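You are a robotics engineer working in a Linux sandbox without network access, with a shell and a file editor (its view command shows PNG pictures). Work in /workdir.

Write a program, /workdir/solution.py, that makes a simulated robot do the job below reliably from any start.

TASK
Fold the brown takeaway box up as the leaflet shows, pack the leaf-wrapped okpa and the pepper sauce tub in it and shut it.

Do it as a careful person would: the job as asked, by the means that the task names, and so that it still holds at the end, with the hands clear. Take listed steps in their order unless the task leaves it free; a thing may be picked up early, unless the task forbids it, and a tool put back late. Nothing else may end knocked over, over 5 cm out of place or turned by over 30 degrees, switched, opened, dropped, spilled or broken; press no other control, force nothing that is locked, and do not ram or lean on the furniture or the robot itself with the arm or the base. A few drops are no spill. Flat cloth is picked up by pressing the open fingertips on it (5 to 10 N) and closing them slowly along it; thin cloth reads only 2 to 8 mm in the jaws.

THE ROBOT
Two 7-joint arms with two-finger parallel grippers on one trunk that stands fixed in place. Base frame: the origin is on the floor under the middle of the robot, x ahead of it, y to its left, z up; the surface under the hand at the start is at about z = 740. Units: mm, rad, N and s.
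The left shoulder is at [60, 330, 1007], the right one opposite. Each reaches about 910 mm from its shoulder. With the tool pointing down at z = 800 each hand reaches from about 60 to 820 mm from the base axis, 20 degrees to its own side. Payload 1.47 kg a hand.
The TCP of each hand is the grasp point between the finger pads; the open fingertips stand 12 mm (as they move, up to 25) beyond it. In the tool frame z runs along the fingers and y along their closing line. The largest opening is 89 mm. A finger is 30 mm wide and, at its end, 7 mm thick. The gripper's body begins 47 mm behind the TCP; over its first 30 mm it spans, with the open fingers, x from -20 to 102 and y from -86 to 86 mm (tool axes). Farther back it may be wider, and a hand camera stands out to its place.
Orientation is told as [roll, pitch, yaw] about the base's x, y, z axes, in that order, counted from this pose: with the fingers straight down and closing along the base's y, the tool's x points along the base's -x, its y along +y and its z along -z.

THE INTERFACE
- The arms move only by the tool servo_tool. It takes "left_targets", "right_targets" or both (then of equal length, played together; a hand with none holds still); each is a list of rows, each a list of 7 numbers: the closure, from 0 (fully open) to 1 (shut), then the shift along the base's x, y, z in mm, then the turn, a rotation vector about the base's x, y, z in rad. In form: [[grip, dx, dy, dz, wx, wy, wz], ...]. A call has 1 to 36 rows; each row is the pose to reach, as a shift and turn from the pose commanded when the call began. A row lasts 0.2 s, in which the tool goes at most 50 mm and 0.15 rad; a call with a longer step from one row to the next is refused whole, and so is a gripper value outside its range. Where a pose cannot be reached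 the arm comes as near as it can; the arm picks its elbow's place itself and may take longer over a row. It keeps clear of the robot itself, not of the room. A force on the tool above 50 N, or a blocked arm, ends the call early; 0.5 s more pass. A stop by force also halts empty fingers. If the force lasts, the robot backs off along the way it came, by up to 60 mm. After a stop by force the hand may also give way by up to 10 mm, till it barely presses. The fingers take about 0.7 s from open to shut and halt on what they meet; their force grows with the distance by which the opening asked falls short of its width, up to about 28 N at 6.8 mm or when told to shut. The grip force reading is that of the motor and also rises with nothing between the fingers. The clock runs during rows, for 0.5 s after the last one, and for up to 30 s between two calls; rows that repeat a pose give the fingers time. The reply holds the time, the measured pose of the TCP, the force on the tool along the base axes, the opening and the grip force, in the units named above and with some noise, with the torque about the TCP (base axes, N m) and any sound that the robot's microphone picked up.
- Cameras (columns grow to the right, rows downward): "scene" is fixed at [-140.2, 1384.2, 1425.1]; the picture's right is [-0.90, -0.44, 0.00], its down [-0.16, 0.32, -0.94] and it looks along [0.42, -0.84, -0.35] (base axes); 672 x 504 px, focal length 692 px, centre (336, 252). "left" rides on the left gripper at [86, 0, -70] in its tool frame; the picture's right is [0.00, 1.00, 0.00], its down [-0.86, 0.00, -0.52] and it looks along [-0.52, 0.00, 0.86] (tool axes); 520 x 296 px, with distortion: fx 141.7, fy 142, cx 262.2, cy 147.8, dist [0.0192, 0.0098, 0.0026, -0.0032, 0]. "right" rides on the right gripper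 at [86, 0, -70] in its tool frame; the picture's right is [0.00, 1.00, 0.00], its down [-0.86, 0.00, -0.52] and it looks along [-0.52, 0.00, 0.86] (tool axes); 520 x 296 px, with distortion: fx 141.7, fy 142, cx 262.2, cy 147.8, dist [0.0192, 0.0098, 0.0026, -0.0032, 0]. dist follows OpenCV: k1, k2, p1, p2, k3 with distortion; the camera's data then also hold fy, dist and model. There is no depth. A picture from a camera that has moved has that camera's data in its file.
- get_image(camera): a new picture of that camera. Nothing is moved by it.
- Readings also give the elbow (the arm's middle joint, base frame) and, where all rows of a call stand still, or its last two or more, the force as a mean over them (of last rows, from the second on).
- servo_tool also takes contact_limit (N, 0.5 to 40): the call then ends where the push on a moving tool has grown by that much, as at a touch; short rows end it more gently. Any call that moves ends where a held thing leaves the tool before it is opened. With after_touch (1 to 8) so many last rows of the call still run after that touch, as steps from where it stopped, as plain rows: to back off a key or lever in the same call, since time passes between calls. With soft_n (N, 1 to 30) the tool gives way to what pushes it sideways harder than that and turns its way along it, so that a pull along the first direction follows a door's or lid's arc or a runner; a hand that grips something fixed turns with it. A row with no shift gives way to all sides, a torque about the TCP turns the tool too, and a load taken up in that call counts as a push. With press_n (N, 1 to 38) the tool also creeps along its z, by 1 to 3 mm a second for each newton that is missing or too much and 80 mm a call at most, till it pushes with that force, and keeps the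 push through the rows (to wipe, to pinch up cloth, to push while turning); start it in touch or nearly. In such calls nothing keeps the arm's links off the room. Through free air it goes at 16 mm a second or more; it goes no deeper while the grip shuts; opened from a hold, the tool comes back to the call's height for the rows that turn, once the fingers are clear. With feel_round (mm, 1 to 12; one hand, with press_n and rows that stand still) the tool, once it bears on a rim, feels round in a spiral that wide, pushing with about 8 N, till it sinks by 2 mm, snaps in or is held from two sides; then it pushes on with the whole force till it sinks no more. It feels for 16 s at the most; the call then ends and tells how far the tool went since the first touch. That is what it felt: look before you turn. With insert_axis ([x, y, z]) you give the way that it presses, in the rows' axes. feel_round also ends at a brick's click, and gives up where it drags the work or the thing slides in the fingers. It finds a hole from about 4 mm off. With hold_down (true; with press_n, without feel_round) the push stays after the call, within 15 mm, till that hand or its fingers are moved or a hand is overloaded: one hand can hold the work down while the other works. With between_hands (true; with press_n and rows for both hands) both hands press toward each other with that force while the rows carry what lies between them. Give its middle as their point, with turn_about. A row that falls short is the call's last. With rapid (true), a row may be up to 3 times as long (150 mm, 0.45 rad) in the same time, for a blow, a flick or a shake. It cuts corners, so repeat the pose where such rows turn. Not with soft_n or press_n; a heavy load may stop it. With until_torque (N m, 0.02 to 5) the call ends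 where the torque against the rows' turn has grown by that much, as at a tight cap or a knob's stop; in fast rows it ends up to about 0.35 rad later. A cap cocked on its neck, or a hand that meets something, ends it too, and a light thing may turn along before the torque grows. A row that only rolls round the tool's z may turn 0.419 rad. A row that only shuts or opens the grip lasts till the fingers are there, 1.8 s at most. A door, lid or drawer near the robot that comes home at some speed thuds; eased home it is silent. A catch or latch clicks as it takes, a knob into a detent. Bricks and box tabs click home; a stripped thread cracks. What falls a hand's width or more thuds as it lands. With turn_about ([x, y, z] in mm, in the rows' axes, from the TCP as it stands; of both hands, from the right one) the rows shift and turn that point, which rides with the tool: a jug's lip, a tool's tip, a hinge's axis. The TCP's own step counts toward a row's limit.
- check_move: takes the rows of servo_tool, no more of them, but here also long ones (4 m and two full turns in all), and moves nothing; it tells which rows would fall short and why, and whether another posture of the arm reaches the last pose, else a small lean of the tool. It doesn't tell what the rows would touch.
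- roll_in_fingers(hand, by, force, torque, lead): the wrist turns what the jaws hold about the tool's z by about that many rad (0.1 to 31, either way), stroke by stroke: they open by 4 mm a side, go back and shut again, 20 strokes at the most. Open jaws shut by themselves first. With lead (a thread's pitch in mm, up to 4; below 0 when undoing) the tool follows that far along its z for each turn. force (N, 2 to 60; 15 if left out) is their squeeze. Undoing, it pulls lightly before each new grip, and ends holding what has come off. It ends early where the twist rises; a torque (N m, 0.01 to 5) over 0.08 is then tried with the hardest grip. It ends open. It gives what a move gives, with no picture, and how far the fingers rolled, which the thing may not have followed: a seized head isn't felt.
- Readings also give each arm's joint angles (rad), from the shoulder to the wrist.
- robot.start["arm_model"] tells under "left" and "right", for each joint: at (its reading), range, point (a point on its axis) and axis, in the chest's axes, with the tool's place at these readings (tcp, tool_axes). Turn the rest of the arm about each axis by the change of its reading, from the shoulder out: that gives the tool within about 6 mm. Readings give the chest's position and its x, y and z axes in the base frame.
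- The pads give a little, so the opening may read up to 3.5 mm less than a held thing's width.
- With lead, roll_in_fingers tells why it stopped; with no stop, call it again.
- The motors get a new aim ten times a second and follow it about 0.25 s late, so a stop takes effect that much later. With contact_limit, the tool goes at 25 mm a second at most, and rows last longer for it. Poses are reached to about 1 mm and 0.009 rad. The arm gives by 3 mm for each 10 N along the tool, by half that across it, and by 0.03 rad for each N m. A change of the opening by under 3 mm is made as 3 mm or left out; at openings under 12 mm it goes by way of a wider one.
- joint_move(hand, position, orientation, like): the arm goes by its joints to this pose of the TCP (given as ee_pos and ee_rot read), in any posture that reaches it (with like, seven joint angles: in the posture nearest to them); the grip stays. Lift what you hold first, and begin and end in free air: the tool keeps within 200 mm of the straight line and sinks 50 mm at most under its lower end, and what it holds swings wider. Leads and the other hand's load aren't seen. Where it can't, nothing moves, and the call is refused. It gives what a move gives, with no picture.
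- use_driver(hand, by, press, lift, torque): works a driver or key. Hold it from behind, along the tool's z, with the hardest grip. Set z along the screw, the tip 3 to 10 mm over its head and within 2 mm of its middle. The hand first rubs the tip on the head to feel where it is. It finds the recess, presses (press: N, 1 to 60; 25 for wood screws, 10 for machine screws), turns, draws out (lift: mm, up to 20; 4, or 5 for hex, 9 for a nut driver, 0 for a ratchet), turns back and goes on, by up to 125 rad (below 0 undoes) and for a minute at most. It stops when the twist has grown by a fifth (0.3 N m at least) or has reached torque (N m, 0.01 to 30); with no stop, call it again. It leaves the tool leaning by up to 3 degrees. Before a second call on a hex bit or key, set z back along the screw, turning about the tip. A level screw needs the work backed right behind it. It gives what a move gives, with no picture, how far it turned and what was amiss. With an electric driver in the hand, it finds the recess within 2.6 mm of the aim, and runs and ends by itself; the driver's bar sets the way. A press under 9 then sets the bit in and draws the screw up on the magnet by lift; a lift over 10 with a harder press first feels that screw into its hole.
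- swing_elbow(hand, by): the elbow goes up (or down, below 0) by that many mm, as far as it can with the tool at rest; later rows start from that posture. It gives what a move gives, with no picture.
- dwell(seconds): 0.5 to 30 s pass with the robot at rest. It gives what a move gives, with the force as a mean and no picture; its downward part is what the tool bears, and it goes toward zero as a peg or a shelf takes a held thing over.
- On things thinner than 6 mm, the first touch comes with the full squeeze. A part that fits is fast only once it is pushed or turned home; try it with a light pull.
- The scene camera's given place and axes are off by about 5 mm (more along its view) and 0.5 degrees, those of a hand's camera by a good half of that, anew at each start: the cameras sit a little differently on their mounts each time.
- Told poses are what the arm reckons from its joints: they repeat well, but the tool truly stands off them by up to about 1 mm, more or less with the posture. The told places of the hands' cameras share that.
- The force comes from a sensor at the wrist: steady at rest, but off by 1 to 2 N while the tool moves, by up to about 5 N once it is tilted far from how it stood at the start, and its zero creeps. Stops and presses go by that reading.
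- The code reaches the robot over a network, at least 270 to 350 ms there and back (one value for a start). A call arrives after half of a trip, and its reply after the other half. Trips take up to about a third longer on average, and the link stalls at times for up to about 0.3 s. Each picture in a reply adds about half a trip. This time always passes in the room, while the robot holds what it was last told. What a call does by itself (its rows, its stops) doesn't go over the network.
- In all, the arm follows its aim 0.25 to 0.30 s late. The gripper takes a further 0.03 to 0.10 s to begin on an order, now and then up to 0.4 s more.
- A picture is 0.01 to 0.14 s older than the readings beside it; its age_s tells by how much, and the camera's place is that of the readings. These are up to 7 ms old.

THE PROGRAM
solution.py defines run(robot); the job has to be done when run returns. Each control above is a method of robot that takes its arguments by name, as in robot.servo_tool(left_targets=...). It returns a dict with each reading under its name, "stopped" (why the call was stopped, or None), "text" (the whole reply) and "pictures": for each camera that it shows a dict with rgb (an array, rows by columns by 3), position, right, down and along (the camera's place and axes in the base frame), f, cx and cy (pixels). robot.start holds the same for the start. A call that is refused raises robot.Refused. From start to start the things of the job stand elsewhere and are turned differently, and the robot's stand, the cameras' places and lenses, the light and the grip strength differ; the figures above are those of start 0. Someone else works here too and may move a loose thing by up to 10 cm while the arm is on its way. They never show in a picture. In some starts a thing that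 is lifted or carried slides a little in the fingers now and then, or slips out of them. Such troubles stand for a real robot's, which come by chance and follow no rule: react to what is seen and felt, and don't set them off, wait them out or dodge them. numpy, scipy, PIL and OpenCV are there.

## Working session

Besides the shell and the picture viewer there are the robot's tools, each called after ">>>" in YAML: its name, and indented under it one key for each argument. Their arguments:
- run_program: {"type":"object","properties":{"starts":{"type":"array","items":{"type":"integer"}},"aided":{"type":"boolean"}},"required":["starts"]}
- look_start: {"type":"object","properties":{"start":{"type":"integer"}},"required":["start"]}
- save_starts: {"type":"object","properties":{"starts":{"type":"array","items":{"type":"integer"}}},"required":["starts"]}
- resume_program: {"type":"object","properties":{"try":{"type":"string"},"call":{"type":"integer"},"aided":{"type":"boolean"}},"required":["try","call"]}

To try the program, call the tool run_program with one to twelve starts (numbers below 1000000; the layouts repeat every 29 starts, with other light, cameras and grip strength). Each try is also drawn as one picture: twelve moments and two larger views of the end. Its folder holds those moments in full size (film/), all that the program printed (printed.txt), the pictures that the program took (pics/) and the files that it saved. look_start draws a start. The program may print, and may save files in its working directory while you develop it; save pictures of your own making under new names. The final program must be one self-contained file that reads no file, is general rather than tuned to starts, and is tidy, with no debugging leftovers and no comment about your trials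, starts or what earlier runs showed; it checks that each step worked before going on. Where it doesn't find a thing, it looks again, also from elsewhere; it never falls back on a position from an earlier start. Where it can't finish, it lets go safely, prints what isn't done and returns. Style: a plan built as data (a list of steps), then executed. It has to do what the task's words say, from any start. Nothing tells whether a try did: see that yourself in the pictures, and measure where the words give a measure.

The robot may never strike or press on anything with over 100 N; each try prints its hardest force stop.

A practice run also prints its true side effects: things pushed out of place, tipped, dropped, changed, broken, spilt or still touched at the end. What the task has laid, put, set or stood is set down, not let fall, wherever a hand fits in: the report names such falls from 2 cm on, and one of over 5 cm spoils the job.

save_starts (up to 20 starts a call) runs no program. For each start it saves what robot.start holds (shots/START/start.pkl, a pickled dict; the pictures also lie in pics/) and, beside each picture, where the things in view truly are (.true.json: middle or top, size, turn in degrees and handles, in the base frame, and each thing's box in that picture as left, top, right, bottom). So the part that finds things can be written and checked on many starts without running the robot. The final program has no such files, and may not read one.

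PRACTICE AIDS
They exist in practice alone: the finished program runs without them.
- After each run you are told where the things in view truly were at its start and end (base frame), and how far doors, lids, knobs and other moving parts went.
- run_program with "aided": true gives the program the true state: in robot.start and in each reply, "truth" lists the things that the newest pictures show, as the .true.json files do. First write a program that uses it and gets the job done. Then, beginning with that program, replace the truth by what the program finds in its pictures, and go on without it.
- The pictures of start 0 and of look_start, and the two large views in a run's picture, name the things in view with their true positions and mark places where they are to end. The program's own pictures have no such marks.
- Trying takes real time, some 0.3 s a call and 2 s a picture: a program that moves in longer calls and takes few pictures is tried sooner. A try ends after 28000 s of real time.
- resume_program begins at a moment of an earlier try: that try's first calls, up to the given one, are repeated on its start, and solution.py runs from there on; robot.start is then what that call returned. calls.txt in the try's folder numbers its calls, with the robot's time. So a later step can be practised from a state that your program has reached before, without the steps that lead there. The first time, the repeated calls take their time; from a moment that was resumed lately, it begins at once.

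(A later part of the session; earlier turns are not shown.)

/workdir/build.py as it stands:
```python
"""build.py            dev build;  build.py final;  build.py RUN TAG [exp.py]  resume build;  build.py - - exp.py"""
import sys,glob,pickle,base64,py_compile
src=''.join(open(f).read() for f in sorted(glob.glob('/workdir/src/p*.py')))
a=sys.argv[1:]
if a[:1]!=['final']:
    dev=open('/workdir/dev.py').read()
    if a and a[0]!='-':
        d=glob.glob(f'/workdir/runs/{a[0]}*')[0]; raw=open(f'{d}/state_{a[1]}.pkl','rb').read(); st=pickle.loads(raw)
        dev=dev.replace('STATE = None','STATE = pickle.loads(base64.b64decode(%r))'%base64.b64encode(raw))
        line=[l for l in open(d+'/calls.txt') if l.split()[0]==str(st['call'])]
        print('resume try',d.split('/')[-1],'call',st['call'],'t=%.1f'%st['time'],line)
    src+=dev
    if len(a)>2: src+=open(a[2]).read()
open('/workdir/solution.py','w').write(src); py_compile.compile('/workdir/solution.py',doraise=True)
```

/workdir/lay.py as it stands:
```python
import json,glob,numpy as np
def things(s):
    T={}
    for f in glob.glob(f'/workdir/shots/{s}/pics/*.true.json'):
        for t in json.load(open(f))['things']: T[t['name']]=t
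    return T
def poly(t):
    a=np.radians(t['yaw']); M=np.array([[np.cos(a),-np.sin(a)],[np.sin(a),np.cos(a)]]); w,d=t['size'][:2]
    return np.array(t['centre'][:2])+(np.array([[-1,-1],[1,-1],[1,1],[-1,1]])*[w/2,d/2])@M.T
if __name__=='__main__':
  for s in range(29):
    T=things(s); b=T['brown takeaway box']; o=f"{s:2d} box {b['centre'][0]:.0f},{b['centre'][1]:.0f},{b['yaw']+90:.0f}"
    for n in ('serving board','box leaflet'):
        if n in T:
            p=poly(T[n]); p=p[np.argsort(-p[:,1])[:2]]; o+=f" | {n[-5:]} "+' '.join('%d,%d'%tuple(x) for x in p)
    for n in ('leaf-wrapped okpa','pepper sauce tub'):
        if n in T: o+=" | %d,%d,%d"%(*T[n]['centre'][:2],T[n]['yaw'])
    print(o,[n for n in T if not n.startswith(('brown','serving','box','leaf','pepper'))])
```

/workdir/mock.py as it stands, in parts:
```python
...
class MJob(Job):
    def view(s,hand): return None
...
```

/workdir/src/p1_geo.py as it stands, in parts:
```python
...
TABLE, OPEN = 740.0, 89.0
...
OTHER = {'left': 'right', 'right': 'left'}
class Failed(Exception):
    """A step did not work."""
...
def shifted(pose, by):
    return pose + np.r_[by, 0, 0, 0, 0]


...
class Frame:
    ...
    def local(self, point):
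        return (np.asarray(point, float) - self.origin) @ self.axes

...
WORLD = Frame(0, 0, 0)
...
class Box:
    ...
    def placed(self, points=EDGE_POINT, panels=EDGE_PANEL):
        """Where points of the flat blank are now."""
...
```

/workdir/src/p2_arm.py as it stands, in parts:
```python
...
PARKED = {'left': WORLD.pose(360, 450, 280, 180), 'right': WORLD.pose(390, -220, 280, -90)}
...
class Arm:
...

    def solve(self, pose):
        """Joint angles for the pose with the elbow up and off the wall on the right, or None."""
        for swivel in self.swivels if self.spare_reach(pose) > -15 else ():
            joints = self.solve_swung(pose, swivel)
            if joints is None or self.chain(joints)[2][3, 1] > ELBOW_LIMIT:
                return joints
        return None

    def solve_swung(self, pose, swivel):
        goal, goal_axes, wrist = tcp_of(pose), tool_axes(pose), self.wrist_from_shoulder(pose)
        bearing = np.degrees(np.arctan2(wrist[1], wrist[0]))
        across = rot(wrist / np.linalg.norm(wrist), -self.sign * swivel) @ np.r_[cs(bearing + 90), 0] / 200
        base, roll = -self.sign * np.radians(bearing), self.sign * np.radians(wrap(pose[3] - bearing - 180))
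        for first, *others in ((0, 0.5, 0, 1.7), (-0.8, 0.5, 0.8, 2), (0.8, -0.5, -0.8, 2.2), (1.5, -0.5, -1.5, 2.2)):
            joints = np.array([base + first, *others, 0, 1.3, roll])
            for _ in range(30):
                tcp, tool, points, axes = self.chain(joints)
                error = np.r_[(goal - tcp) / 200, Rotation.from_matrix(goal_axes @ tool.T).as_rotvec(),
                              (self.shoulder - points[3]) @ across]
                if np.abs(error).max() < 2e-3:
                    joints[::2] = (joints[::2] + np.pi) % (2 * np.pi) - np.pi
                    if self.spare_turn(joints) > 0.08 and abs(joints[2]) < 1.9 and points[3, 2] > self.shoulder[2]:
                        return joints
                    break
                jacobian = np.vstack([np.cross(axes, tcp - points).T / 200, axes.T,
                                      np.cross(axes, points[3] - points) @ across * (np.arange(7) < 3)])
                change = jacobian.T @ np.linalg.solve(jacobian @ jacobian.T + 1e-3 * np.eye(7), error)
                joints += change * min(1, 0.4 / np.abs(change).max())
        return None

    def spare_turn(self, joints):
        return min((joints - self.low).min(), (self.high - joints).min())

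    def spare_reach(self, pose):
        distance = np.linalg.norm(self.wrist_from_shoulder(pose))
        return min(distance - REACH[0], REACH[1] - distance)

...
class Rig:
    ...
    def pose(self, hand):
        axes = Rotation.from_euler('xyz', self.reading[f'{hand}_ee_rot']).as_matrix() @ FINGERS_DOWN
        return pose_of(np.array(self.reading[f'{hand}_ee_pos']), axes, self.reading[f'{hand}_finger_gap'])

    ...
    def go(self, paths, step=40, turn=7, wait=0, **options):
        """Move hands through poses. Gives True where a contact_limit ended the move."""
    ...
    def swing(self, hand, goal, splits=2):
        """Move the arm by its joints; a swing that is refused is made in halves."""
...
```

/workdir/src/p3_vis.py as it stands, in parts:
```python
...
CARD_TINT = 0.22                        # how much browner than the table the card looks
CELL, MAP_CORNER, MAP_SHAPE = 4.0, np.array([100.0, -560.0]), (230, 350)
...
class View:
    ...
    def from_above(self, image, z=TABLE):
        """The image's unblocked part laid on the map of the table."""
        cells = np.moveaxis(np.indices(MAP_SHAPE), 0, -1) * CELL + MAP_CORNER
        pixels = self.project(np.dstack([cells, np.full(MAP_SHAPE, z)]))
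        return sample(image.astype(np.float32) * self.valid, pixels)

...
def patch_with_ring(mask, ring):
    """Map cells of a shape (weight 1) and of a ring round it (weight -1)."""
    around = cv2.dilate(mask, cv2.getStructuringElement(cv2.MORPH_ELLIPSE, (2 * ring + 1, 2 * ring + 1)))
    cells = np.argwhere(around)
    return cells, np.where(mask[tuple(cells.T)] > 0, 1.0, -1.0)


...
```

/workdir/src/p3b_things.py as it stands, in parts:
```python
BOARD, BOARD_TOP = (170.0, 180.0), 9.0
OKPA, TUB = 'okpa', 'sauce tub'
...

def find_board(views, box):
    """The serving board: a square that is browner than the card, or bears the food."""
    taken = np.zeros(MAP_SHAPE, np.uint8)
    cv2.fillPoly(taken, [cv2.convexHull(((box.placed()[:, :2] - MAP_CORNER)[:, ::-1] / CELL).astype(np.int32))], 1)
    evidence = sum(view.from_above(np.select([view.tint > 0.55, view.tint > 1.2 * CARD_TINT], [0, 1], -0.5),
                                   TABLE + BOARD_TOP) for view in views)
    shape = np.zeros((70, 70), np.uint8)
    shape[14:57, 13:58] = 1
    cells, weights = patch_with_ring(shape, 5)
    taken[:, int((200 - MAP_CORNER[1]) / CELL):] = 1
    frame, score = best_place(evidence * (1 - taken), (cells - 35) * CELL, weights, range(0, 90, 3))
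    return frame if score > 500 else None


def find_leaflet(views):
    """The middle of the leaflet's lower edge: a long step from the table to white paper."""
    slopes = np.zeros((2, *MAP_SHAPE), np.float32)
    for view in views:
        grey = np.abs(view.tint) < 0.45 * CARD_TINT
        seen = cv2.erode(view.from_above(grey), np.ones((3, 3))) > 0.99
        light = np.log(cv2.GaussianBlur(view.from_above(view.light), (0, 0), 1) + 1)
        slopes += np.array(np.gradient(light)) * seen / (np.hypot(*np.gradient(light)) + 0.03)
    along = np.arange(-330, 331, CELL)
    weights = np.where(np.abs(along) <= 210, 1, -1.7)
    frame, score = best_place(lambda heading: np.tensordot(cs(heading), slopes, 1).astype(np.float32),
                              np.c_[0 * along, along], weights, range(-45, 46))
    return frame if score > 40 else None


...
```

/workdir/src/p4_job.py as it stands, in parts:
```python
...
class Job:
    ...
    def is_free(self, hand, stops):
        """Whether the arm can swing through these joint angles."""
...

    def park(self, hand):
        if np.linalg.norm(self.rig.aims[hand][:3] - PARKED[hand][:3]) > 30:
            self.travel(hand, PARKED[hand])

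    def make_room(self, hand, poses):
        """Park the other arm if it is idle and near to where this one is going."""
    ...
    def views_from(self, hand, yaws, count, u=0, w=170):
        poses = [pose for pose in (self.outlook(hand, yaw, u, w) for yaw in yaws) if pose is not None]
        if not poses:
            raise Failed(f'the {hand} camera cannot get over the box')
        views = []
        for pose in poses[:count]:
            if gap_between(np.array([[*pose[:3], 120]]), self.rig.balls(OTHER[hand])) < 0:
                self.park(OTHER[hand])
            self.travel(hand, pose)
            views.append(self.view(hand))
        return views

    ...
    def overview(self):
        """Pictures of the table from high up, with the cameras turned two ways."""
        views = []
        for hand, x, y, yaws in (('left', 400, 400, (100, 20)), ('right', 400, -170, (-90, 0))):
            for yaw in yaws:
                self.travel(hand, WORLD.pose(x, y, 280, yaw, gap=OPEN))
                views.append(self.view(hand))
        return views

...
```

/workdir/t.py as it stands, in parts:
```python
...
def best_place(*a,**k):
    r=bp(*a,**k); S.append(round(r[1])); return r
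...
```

View /workdir/v/m.png

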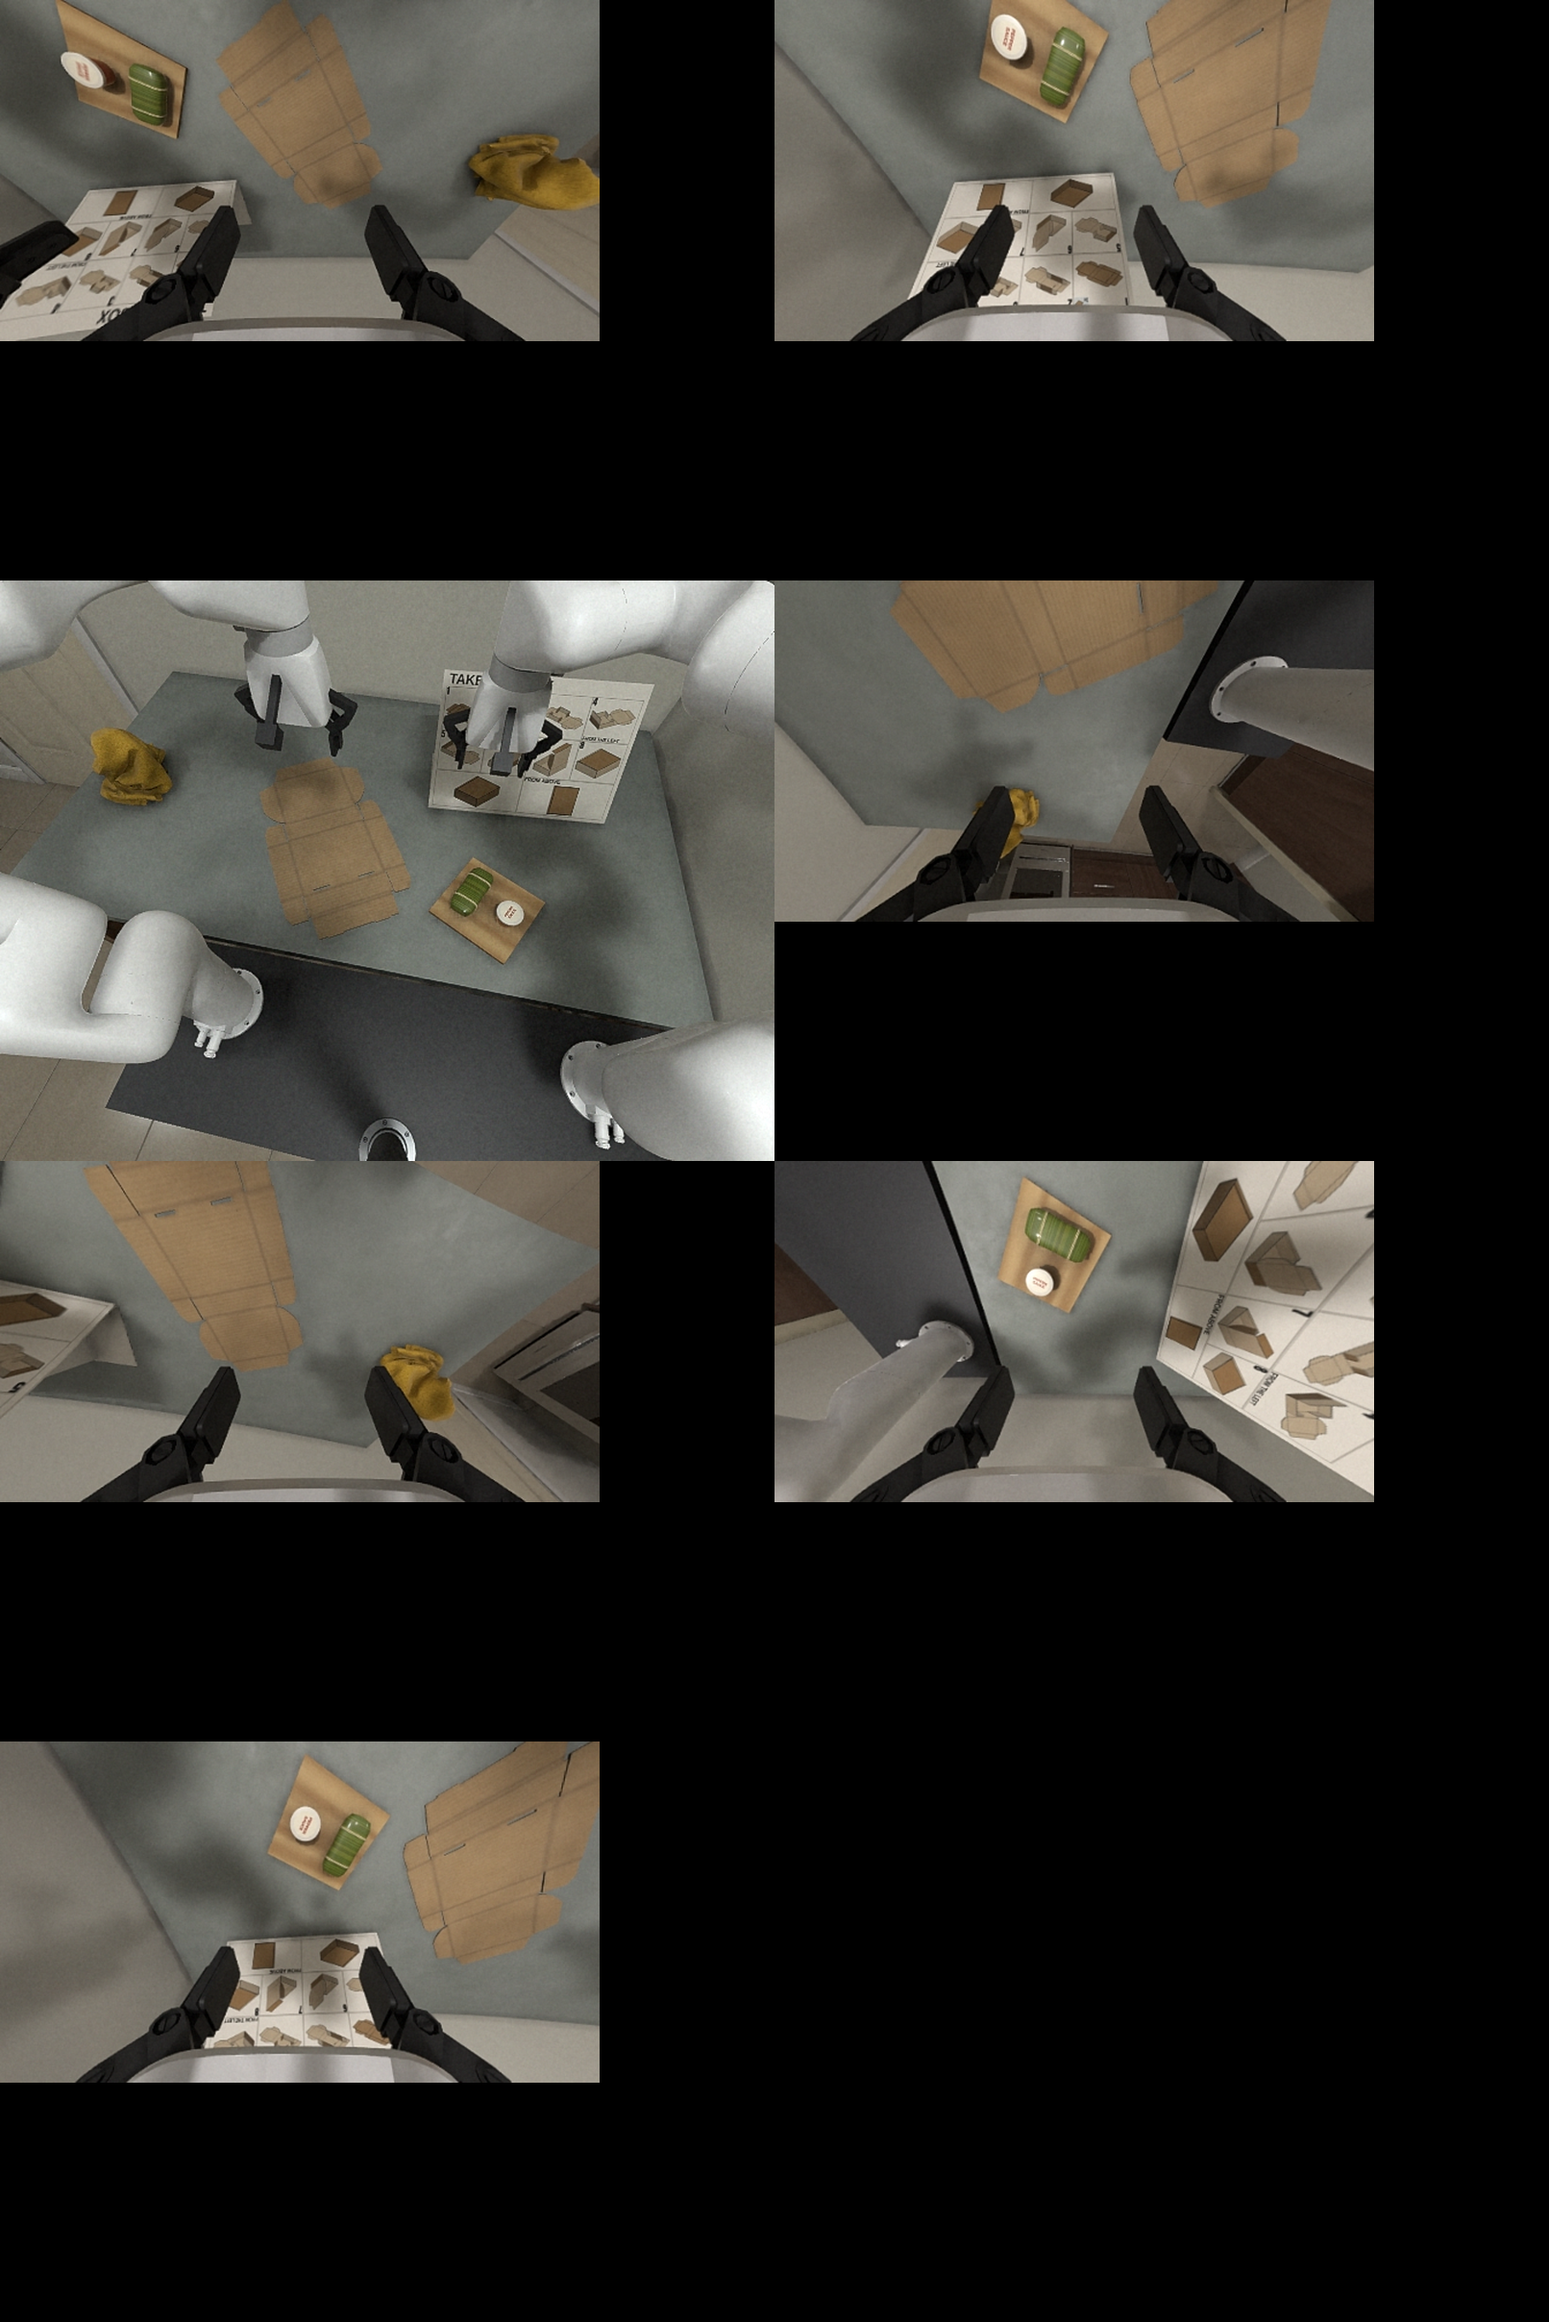

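```bash
cd /workdir; python3 - <<'EOF'
s=open('src/p3b_things.py').read()
a=s.index('def find_board'); b=s.index('def find_leaflet')
s=s[:a]+'''def find_board(views, box):
    """The serving board: a brown square on the right, beside the box."""
    taken = np.zeros(MAP_SHAPE, np.uint8)
    cv2.fillPoly(taken, [cv2.convexHull(((box.placed()[:, :2] - MAP_CORNER)[:, ::-1] / CELL).astype(np.int32))], 1)
    taken[:, int((200 - MAP_CORNER[1]) / CELL):] = 1
    brown, seen = (sum(view.from_above(image(view), TABLE + BOARD_TOP) for view in views) for image in (
        lambda view: np.where(view.tint > CARD_TINT / 2, 1, -1), lambda view: view.valid))
    shape = np.zeros((70, 70), np.uint8)
    shape[14:57, 13:58] = 1
    cells, weights = patch_with_ring(shape, 7)
    frame, score = best_place(brown / np.maximum(seen, 1) * (1 - taken), (cells - 35) * CELL, weights, range(0, 90, 3))
    return frame if score > 1000 else None


'''+s[b:]
s=s.replace("BOARD, BOARD_TOP = (170.0, 180.0), 9.0","BOARD_TOP = 9.0")
open('src/p3b_things.py','w').write(s)
s=open('src/p4_job.py').read()
s=s.replace('''        views = []
        for hand, x, y, yaws in (('left', 400, 400, (100, 20)), ('right', 400, -170, (-90, 0))):
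            for yaw in yaws:
                self.travel(hand, WORLD.pose(x, y, 280, yaw, gap=OPEN))
                views.append(self.view(hand))
        return views''','''        views = []
        for hand, x, y, yaw in (('right', 380, -150, 0), ('right', 420, -100, -90),
                                ('left', 400, 260, 5), ('left', 430, 440, 30)):
            self.travel(hand, WORLD.pose(x, y, 280, yaw, gap=OPEN))
            views.append(self.view(hand))
        return views''').replace("Pictures of the table from high up, with the cameras turned two ways.","Pictures of the whole table from high up.")
open('src/p4_job.py','w').write(s)
EOF
python3 t.py | cut -c1-110; cat > mock_extra.py <<'EOF'
if os.environ.get('V'):
    _tr=MJob.travel
    def travel(s,hand,pose):
        try: _tr(s,hand,pose)
        except Failed:
            print('travel',hand,s.box.frame.local(s.rig.pose(hand)[:3]).round(),'->',s.box.frame.local(pose[:3]).round(),pose[3:].round(),s.rig.arms[hand].solve(pose),s.rig.holding); raise
    MJob.travel=travel
EOF
V=1 python3 mock.py 1 6 7 23 | cut -c1-250
```

```text
0 [2722, 147] board [ 0. -5.  1.] leaf at [ 640. -280.   -4.] okpa [-0. -3.  0.] sauc [ 0. -3. -0.] cloth 2024
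1 [2650, 133] board [ 2. -2.  0.] leaf [-13. -46.  -1.] okpa [ 0. -4. -1.] sauc [ 0. -3.  0.] cloth 1924 [ 841
2 [2817, 126] board [-1.  3.  0.] leaf at [ 688. -208.   -1.] okpa [-1. -1. -0.] sauc [-0. -0. -0.] cloth 1912
3 [2663, 156] board [1. 2. 1.] leaf at [ 700. -208.  -10.] okpa [ 2.  1. -0.] sauc [1. 1. 0.] cloth 1912 [ 855
4 [2220, 115] board [-1. -3.  1.] leaf [12. -2.  0.] okpa None sauc None cloth 1952 [ 793.08136942 -477.836481
5 [2689, 152] board [1. 1. 0.] leaf at [ 612. -352.    1.] okpa [-2.  1. -0.] sauc [-4.  2.  0.] cloth 1924 [ 
6 [2298, 150] board [2. 3. 0.] leaf [ -4. -11.   0.] okpa None sauc None cloth 1892 [ 799.74220847 -339.917713
7 [2240, 165] board [ 3. -5. -1.] leaf [ 2. -7.  0.] okpa [-1. -6. -0.] sauc [-1. -4.  0.] cloth 1876 [ 682.79
8 [2616, 168] board [0. 3. 1.] leaf [ 3. -6. -1.] okpa None sauc [ 0. -1. -0.] cloth 1972 [ 771.74798876 -561.
9 [2631, 175] board [-2. -1.  2.] leaf [  4. -15.  -1.] okpa [ 2. -4. -0.] sauc [ 1. -2.  0.] cloth 1892 [ 729
10 [2506, 154] board [ 0.  1. -1.] leaf at [ 652. -236.   -2.] okpa [-2.  2.  1.] sauc [-3.  1. -0.] cloth 193
11 [1521, 106] board [10.  4. -5.] leaf [  2. -10.  -1.] okpa None sauc [-2.  1. -0.] cloth 1876 [ 683.5523169
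12 [2458, 134] board [ 5.  1. -1.] leaf at [ 732. -228.   -2.] okpa None sauc [-3.  0.  0.] cloth 1956 [ 919.5
13 [2164, 185] board [ 3. -3.  0.] leaf at [ 592. -308.   -3.] okpa [-2. -1.  0.] sauc [ 1. -0.  0.] cloth 193
14 [2605, 139] board [-3.  4.  6.] leaf [-1. -2. -1.] okpa [-2.  1.  0.] sauc [-2.  1.  0.] cloth 1876 [ 768.8
15 [1989, 185] board [ 7.  5. -2.] leaf at [ 600. -368.   15.] okpa None sauc [ 1. -5. -0.] cloth 1988 [ 654.3
16 [2401, 147] board [ 460. -216.    9.] leaf at [ 696. -160.  -19.] okpa [-1. -2. -1.] sauc [-2. -1.  0.] clo
17 [2644, 173] board [ 3.  2. -1.] leaf [ 5. -3.  0.] okpa None sauc [1. 3. 0.] cloth 1876 [ 743.74798876 -573
18 [2765, 149] board [-3.  0. -1.] leaf at [ 712. -296.   10.] okpa [-1. -1.  0.] sauc [-6. -1.  0.] cloth 187
19 [2620, 165] board [2. 2. 0.] leaf [-3.  5.  1.] okpa None sauc [ 2. -0. -0.] cloth 1996 [ 783.3052952  -565
20 [2563, 187] board [5. 0. 1.] leaf [  5. -10.   0.] okpa None sauc [ 5.  1. -0.] cloth 1956 [ 626.64885949 -
21 [2688, 186] board [-3.  4. -1.] leaf [ 1. -3. -2.] okpa None sauc [-5.  5. -0.] cloth 1964 [ 759.95526015 -
22 [2773, 160] board [2. 5. 0.] leaf [  0. -13.  -1.] okpa [-1.  3. -0.] sauc [-1.  1.  0.] cloth 1964 [ 914.0
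23 [2725, 184] board [2. 2. 0.] leaf at [ 668. -236.   10.] okpa None sauc [1. 2. 0.] cloth 1912 [ 704.4661173
24 [2660, 166] board [-1.  6. -2.] leaf [-2. -3.  0.] okpa [11. 11. -1.] sauc [0. 1. 0.] cloth 2040 [ 705.0813
25 [2189, 146] board [ 3. -1. -1.] leaf [-1. -6. -1.] okpa None sauc [ 1.  3. -0.] cloth 1900 [ 647.74220847 -
26 [2572, 170] board [4. 0. 1.] leaf at [ 636. -220.    1.] okpa [ 0. -1.  1.] sauc [-2. -1.  0.] cloth 1876 [
27 [2661, 179] board [ 1. -2.  0.] leaf [-1. -4.  0.] okpa None sauc [-2. -3. -0.] cloth 1976 [ 668.89356882 -
28 [2139, 147] board [ 3. -1. -1.] leaf [-9. 43. -1.] okpa None sauc [-5. -3.  0.] cloth 1948 [ 586.80359808 -
travel left [  0.  95. 130.] -> [  0.  38. 111.] [180.   0.  22.   0.] [-1.8771069   0.53270916  1.876031    2.55556738 -0.17913542  0.75269655
  0.17070049] set()
1 605,177,121 r>l y180 h90/10 | 430,215,0 r>r y180 h180/22 <ll> FAILED there is no free way for the left arm worst [34. 99.] J 19 1s
travel left [-15.   0. 170.] -> [  0.  98. 127.] [180.   0.   3.  44.] [-1.90893581  0.52302125  1.8849226   2.41530573 -0.54366954  0.97577936
  0.34686485] set()
6 364,241,-9 l>l y180 h180/22 | 430,255,0 r>r y180 h180/25 <ll> | 410,215,10 <ll> | 450,255,0 <ll> | 485,225,10 <ll> FAILED there is no free way for the left arm worst [15. 26.] J 30 5s
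travel left [  0.  95. 130.] -> [-128.  134.  107.] [190.  -1.   8.   0.] [ 0.45775704 -0.79190286 -0.75851448  2.8590288  -0.45912289  0.96216394
  0.31763465] set()
7 480,283,80 l>r y180 h180/25 | 430,255,10 l>l y180 h180/22 <lr> | 390,235,10 <ll> | 470,255,10 <ll> FAILED there is no free way for the left arm worst [15. 57.] J 26 5s
travel left [-138.  195.  280.] -> [ -0.  38. 111.] [165.   6.  21.   0.] [-1.6084334   0.50769239  1.63065046  2.37261594 -0.16886552  0.89579933
 -0.09720079] set()
23 443,226,-15 l>l y180 h180/22 | 443,226,-15 r>r y180 h180/22 FAILED there is no free way for the left arm worst [20. 93.] J 18 1s
```

```bash
cd /workdir; python3 - <<'EOF'
s=open('src/p2_arm.py').read()
s=s.replace('''    def solve(self, pose):
        """Joint angles for the pose with the elbow up and off the wall on the right, or None."""
        for swivel in self.swivels if self.spare_reach(pose) > -15 else ():
            joints = self.solve_swung(pose, swivel)
''','''    def solve(self, pose, near=None):
        """Joint angles for the pose with the elbow up and off the wall on the right, or None."""
        for swivel in self.swivels if self.spare_reach(pose) > -15 else ():
            joints = self.solve_swung(pose, swivel, near)
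''')
s=s.replace("def solve_swung(self, pose, swivel):","def solve_swung(self, pose, swivel, near):")
s=s.replace('''        for first, *others in ((0, 0.5, 0, 1.7), (-0.8, 0.5, 0.8, 2), (0.8, -0.5, -0.8, 2.2), (1.5, -0.5, -1.5, 2.2)):
            joints = np.array([base + first, *others, 0, 1.3, roll])
''','''        seeds = [([base + twist, tilt, -twist, 2, 0, 1.3], 1.7)
                 for twist, tilt in ((0, 0.5), (-0.8, 0.5), (0.8, -0.5), (1.5, -0.5))]
        for seed, most_twist in ([] if near is None else [(near[:6], 2.4)]) + seeds:
            joints = np.r_[seed, roll]
''')
s=s.replace("if self.spare_turn(joints) > 0.08 and abs(joints[2]) < 1.9 and points[3, 2] > self.shoulder[2]:","elbow_up = abs(joints[2]) < most_twist and points[3, 2] > self.shoulder[2]\n                    if elbow_up and self.spare_turn(joints) > 0.08:")
open('src/p2_arm.py','w').write(s)
s=open('src/p4_job.py').read()
a=s.index("    def travel"); b=s.index("    def park")
s=s[:a]+'''    def routes(self, hand, pose):
        """Lists of joint angles that lead to the pose: straight, then over the top."""
        arm, joints = self.rig.arms[hand], self.rig.joints(hand)
        goal = arm.solve(pose, joints)
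        if goal is None:
            return []
        up, down = (arm.solve(shifted(end, max(0, TABLE + 260 - end[2]) * Z), near)
                    for end, near in ((self.rig.pose(hand), joints), (pose, goal)))
        routes = ([], [up], [down], [up, down], [up, arm.solve(PARKED[hand]), down])
        return [[*vias, goal] for vias in routes if all(via is not None for via in vias)]

    def travel(self, hand, pose):
        self.make_room(hand, [pose])
        for attempt in range(2):
            for stops in self.routes(hand, pose):
                if self.is_free(hand, stops):
                    for stop in stops:
                        self.rig.swing(hand, stop)
                    if abs(self.rig.aims[hand][6] - pose[6]) > 3:
                        self.rig.go({hand: pose}, wait=3)
                    return
            if attempt == 0 and OTHER[hand] not in self.rig.holding and pose is not PARKED[hand]:
                self.park(OTHER[hand])
        raise Failed(f'there is no free way for the {hand} arm')

'''+s[b:]
open('src/p4_job.py','w').write(s)
EOF
(python3 mock.py $(seq 0 14) > v/m1.txt 2>&1 &  python3 mock.py $(seq 15 28) > v/m2.txt 2>&1; wait); cat v/m1.txt v/m2.txt | grep -E "FAIL|NOIK|WRAP|Error| r[0-9-]|^(1|7) " | cut -c1-250; python3 build.py
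```

```text
1 605,177,121 r>l y180 h90/10 | 430,215,0 r>r y180 h180/22 <ll> | 430,215,0 | 450,215,0 <ll> | 485,205,10 <ll> | worst [15. 99.] J 35 3s
7 480,283,80 l>r y180 h180/25 | 430,255,10 l>l y180 h180/22 <lr> | 390,235,10 <ll> | 470,255,10 <ll> | 485,205,20 <ll> | worst [15. 57.] J 35 6s
```

>>> run_program:
  starts: [20]
  aided: true

```text
start 20: the program ran to its end; ended at 140 s after 69 calls; force stops 0; side effects: order box left side is still touched; picture: runs/047_start20/film.png
truly, at the start (base frame, mm): brown takeaway box middle [411.0, 222.0, 741.0], turned -59.0 degrees; leaf-wrapped okpa middle [367.0, -87.0, 765.0], turned -25.0 degrees; brown takeaway box inside top [412.0, 223.0, 743.0], turned -59.0 degrees; pepper sauce tub middle [326.0, -164.0, 764.0], turned -28.0 degrees; serving board middle [347.0, -124.0, 744.0], turned -28.0 degrees; brown takeaway box right front ear middle [383.0, 69.0, 741.0], turned to -0.0 degrees (shut 90.0, open 0.0); box leaflet middle [703.0, -167.0, 873.0], turned -86.0 degrees; brown takeaway box right side middle [471.0, 122.0, 741.0], turned to 0.0 degrees (shut 90.0, open 0.0); brown takeaway box front wall middle [323.0, 170.0, 741.0], turned to -0.0 degrees (shut 90.0, open 0.0); brown takeaway box back wall middle [498.0, 275.0, 741.0], turned to -0.0 degrees (shut 90.0, open 0.0); brown takeaway box left side middle [350.0, 322.0, 741.0], turned to 0.0 degrees (shut 90.0, open 0.0); brown takeaway box wall top middle [299.0, 155.0, 741.0], turned to -0.0 degrees (shut 90.0, open 0.0); brown takeaway box left front ear middle [263.0, 269.0, 741.0], turned to -0.0 degrees (shut 90.0, open 0.0); brown takeaway box left back ear middle [437.0, 374.0, 741.0], turned to 0.0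 degrees (shut 90.0, open 0.0); brown takeaway box inner wall middle [275.0, 140.0, 741.0], turned to -0.0 degrees (shut 90.0, open 0.0); brown takeaway box right back ear middle [557.0, 175.0, 741.0], turned to 0.0 degrees (shut 90.0, open 0.0)
truly, at the end (base frame, mm): brown takeaway box middle [431.0, 215.0, 741.0], turned -90.0 degrees; leaf-wrapped okpa middle [367.0, -87.0, 765.0], turned -25.0 degrees; brown takeaway box inside top [432.0, 215.0, 743.0], turned -90.0 degrees; pepper sauce tub middle [326.0, -164.0, 764.0], turned -28.0 degrees; brown takeaway box left side middle [431.0, 309.0, 766.0], turned to 84.4 degrees (shut 90.0, open 0.0); brown takeaway box left back ear middle [531.0, 318.0, 765.0], turned to -17.9 degrees (shut 90.0, open 0.0); brown takeaway box left front ear middle [330.0, 318.0, 766.0], turned to -17.9 degrees (shut 90.0, open 0.0); brown takeaway box back wall middle [532.0, 215.0, 741.0], turned to 0.2 degrees (shut 90.0, open 0.0); brown takeaway box front wall middle [329.0, 215.0, 742.0], turned to 0.0 degrees (shut 90.0, open 0.0); brown takeaway box right side middle [430.0, 98.0, 742.0], turned to 0.3 degrees (shut 90.0, open 0.0); brown takeaway box wall top middle [300.0, 215.0, 742.0], turned to -0.0 degrees (shut 90.0, open 0.0); brown takeaway box right back ear middle [532.0, 98.0, 742.0], turned to 0.3 degrees (shut 90.0, open 0.0); brown takeaway box right front ear middle [328.0, 99.0, 742.0], turned to 0.0 degrees (shut 90.0, open 0.0); brown takeaway box inner wall middle [272.0, 215.0, 742.0], turned to -0.0 degrees (shut 90.0, open 0.0); brown takeaway box lid middle [629.0, 215.0, 742.0], turned to -0.1 degrees (shut 90.0, open 0.0); brown takeaway box left lid wing middle [632.0, 321.0, 742.0], turned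 to 0.0 degrees (shut 90.0, open 0.0)
truly, parts that move: brown takeaway box right front ear turns from 90 (shut) to 0 (open) degrees: -0 at the start, -0 to -0 on the way, 0 at the end; brown takeaway box right side turns from 90 (shut) to 0 (open) degrees: 0 at the start, 0 to 0.3 on the way, 0.3 at the end; brown takeaway box front wall turns from 90 (shut) to 0 (open) degrees: -0 at the start, -0 to 0.1 on the way, 0 at the end; brown takeaway box back wall turns from 90 (shut) to 0 (open) degrees: -0 at the start, -0 to 0.2 on the way, 0.2 at the end; brown takeaway box left side turns from 90 (shut) to 0 (open) degrees: 0 at the start, 0 to 149.1 on the way, 84.4 at the end; brown takeaway box wall top turns from 90 (shut) to 0 (open) degrees: -0 at the start, -0 to -0 on the way, -0 at the end; brown takeaway box left front ear turns from 90 (shut) to 0 (open) degrees: -0 at the start, -38.1 to -0 on the way, -17.9 at the end; brown takeaway box left back ear turns from 90 (shut) to 0 (open) degrees: 0 at the start, -38 to 0.1 on the way, -17.9 at the end
 944, in take_hold
    job.rig.hold_down(self.holder, self.holding(job.box.frame), 30)
    ~~~~~~~~~~~~~~~~~^^^^^^^^^^^^^^^^^^^^^^^^^^^^^^^^^^^^^^^^^^^^^^
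  File "solution.py", line 380, in hold_down
    raise Failed(f'the {hand} hand does not press')
<run_path>.Failed: the left hand does not press

t=139 {'LBE': -18, 'LFE': -18, 'LS': 84}
```

```bash
cd /workdir; ./L | cut -c1-200
```

```text
/workdir/runs/047_start20/
1 J r:-219,-303,279.8 g89 box=411,222,741,31,t0
3 J r:-158,-280,280.0 g89
5 J l:10,38,279.7 g89
7 J l:129,177,280.2 g89
   fit rrll err 0.9,-2.7,0.1 share [0.84 0.38 0.87 0.92] doubt 0.5 
9 J r:13,-14,129.6 g89
11 J r:-2,-28,129.6 g89
13 J r:5,-3,129.2 g89
   fit rrr err -1.0,0.4,-0.1 share [1.   0.99 0.99] doubt 0.3  mount [ 1.7 -2.7 -5.1 -0.1  0.3  0.1]
15 J r:-245,-368,291.7 g89
16 s r:-246,-368,280.4 g0
17 J l:34,0,130.0 g89
19 J l:19,15,130.3 g89
21 J l:4,1,130.3 g89
   fit lll err -0.1,-1.7,0.2 share [1.   0.96 0.99] doubt 0.3  mount [ 0.3 -2.6  1.4  0.2  0.1  0. ]
== step 0 raise the first side call 22 t=35 {}
   chose [412. 221.  31.] FoldFlap{'hand': 'left', 'yaw': 180, 'hold': (0, -38, 180, (0, -22)), 'name': 'left side'} room 15 0.0s
23 J l:-0,126,113.6 g89
24 s l:-1,123,101.7 g44
25 J r:-0,-39,110.4 g0
   fit lr err -0.4,-0.6,-0.1 share [0.89 0.95] doubt 0.3 
28 s r:-0,-39,6.0 g0
29 P r:0,-39,2.9 g0 F-9,-4,30 box=413,225,741,31,t0
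30 P r:0,-39,3.0 g0 F-6,-1,30
   fit l err -1.0,-2.4,0.4 share [0.98] doubt 0.6 
32 s l:-2,122,7.1 g44 r:0,-39,3.0 g0 F-6,-1,30
33 s l:-2,123,2.9 g44 r:0,-39,3.0 g0 F-6,-1,30
34 s l:-2,123,2.9 g44 F0,1,2 r:0,-39,3.0 g0 F-6,-1,30
35 P l:-2,109,26.2 g44 r:0,-39,3.0 g0 F-5,-1,30 LS=6
36 s l:-2,133,26.7 g44 r:0,-39,3.0 g0 F-6,-1,30
37 s l:-2,126,13.8 g44 r:0,-39,3.0 g0 F-5,-1,30
38 s l:-2,124,6.3 g44 r:0,-39,3.0 g0 F-5,-1,30
39 s l:-1,123,2.6 g44 F-0,0,3 r:0,-39,3.0 g0 F-5,-1,30
40 P l:-2,103,37.1 g44 F-1,2,-3 r:1,-39,3.0 g0 F-5,-1,30 LS=46
41 s l:-2,127,38.6 g44 r:1,-39,3.0 g0 F-5,-1,30 LS=19
42 s l:-2,100,30.6 g46 F-2,8,3 r:1,-39,3.0 g0 F-5,-1,30 LS=49
43 s l:-1,41,33.9 g47 F-4,15,13 r:1,-39,2.9 g0 F-5,-2,30 LBE=-18 LFE=-18 LS=144
44 D l:-1,38,33.4 g45 F-2,7,8 r:0,-39,2.9 g0 F-4,-1,29 LBE=-38 LFE=-38 LS=149
45 s l:-3,79,42.6 g44 r:0,-39,2.9 g0 F-4,-1,29 LBE=-18 LFE=-18 LS=88
46 s l:-2,86,129.5 g44 r:0,-39,3.0 g0 F-5,-1,30
47 s r:-4,-55,108.3 g0 box=413,219,741,31,t0
48 J r:-246,-365,279.8 g0
49 J l:-13,2,158.2 g44
50 s l:-13,3,170.6 g88
   fit l err -0.7,-1.7,0.4 share [0.99] doubt 0.5  LS 89/88
== step 1 raise the second side call 51 t=104 {'LBE': -18, 'LFE': -18, 'LS': 88}
   chose [430. 215.   0.] FoldFlap{'hand': 'right', 'yaw': 180, 'hold': (0, 38, 180, (0, 22)), 'name': 'right side'} room 15 0.0s
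   chose via [422. 216.  16.] Pinch{'hand': 'left', 'side': 'left', 'yaw': 180} room 15 0.0s
52 J l:-2,97,138.4 g88
53 s l:-1,96,127.1 g44
   fit l err -0.1,-1.9,0.4 share [1.] doubt 0.4 
55 s l:-0,90,17.6 g44
56 s l:0,92,17.6 g3
57 s l:1,92,18.9 g3 box=430,215,742,0,t0
58 s l:1,93,19.4 g24
59 s l:2,95,130.4 g24
   fit l err 1.7,-0.9,0.0 share [0.96] doubt 0.4 
61 J r:1,-126,100.6 g0
62 s r:2,-126,102.3 g44
63 J l:2,37,110.7 g24
64 s l:1,37,110.2 g0
   fit rl err 1.1,0.2,-0.2 share [0.98 0.93] doubt 0.3 
67 s l:1,41,10.4 g0 F-7,3,21 LS=86
68 P l:2,42,9.4 g0 F-10,4,32
69 P l:1,42,9.4 g0 F-6,3,30 LS=84
   FAILED the left hand does not press
ep.title, 'call', PX.n, 't=%.0f' % PX.t, PX.angles()); save(job, k); _do(job, step)
                                                                                                                   ~~~^^^^^^^^^^^
  File "solution.py", line 1165, in do
    way.run(job)
    ~~~~~~~^^^^^
  File "solution.py", line 995, in run
    self.take_hold(job)
    ~~~~~~~~~~~~~~^^^^^
  File "solution.py", line 944, in take_hold
    job.rig.hold_down(self.holder, self.holding(job.box.frame), 30)
    ~~~~~~~~~~~~~~~~~^^^^^^^^^^^^^^^^^^^^^^^^^^^^^^^^^^^^^^^^^^^^^^
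  File "solution.py", line 380, in hold_down
    raise Failed(f'the {hand} hand does not press')
<run_path>.Failed: the left hand does not press

== end call 69 t=139 {'LBE': -18, 'LFE': -18, 'LS': 84}
```

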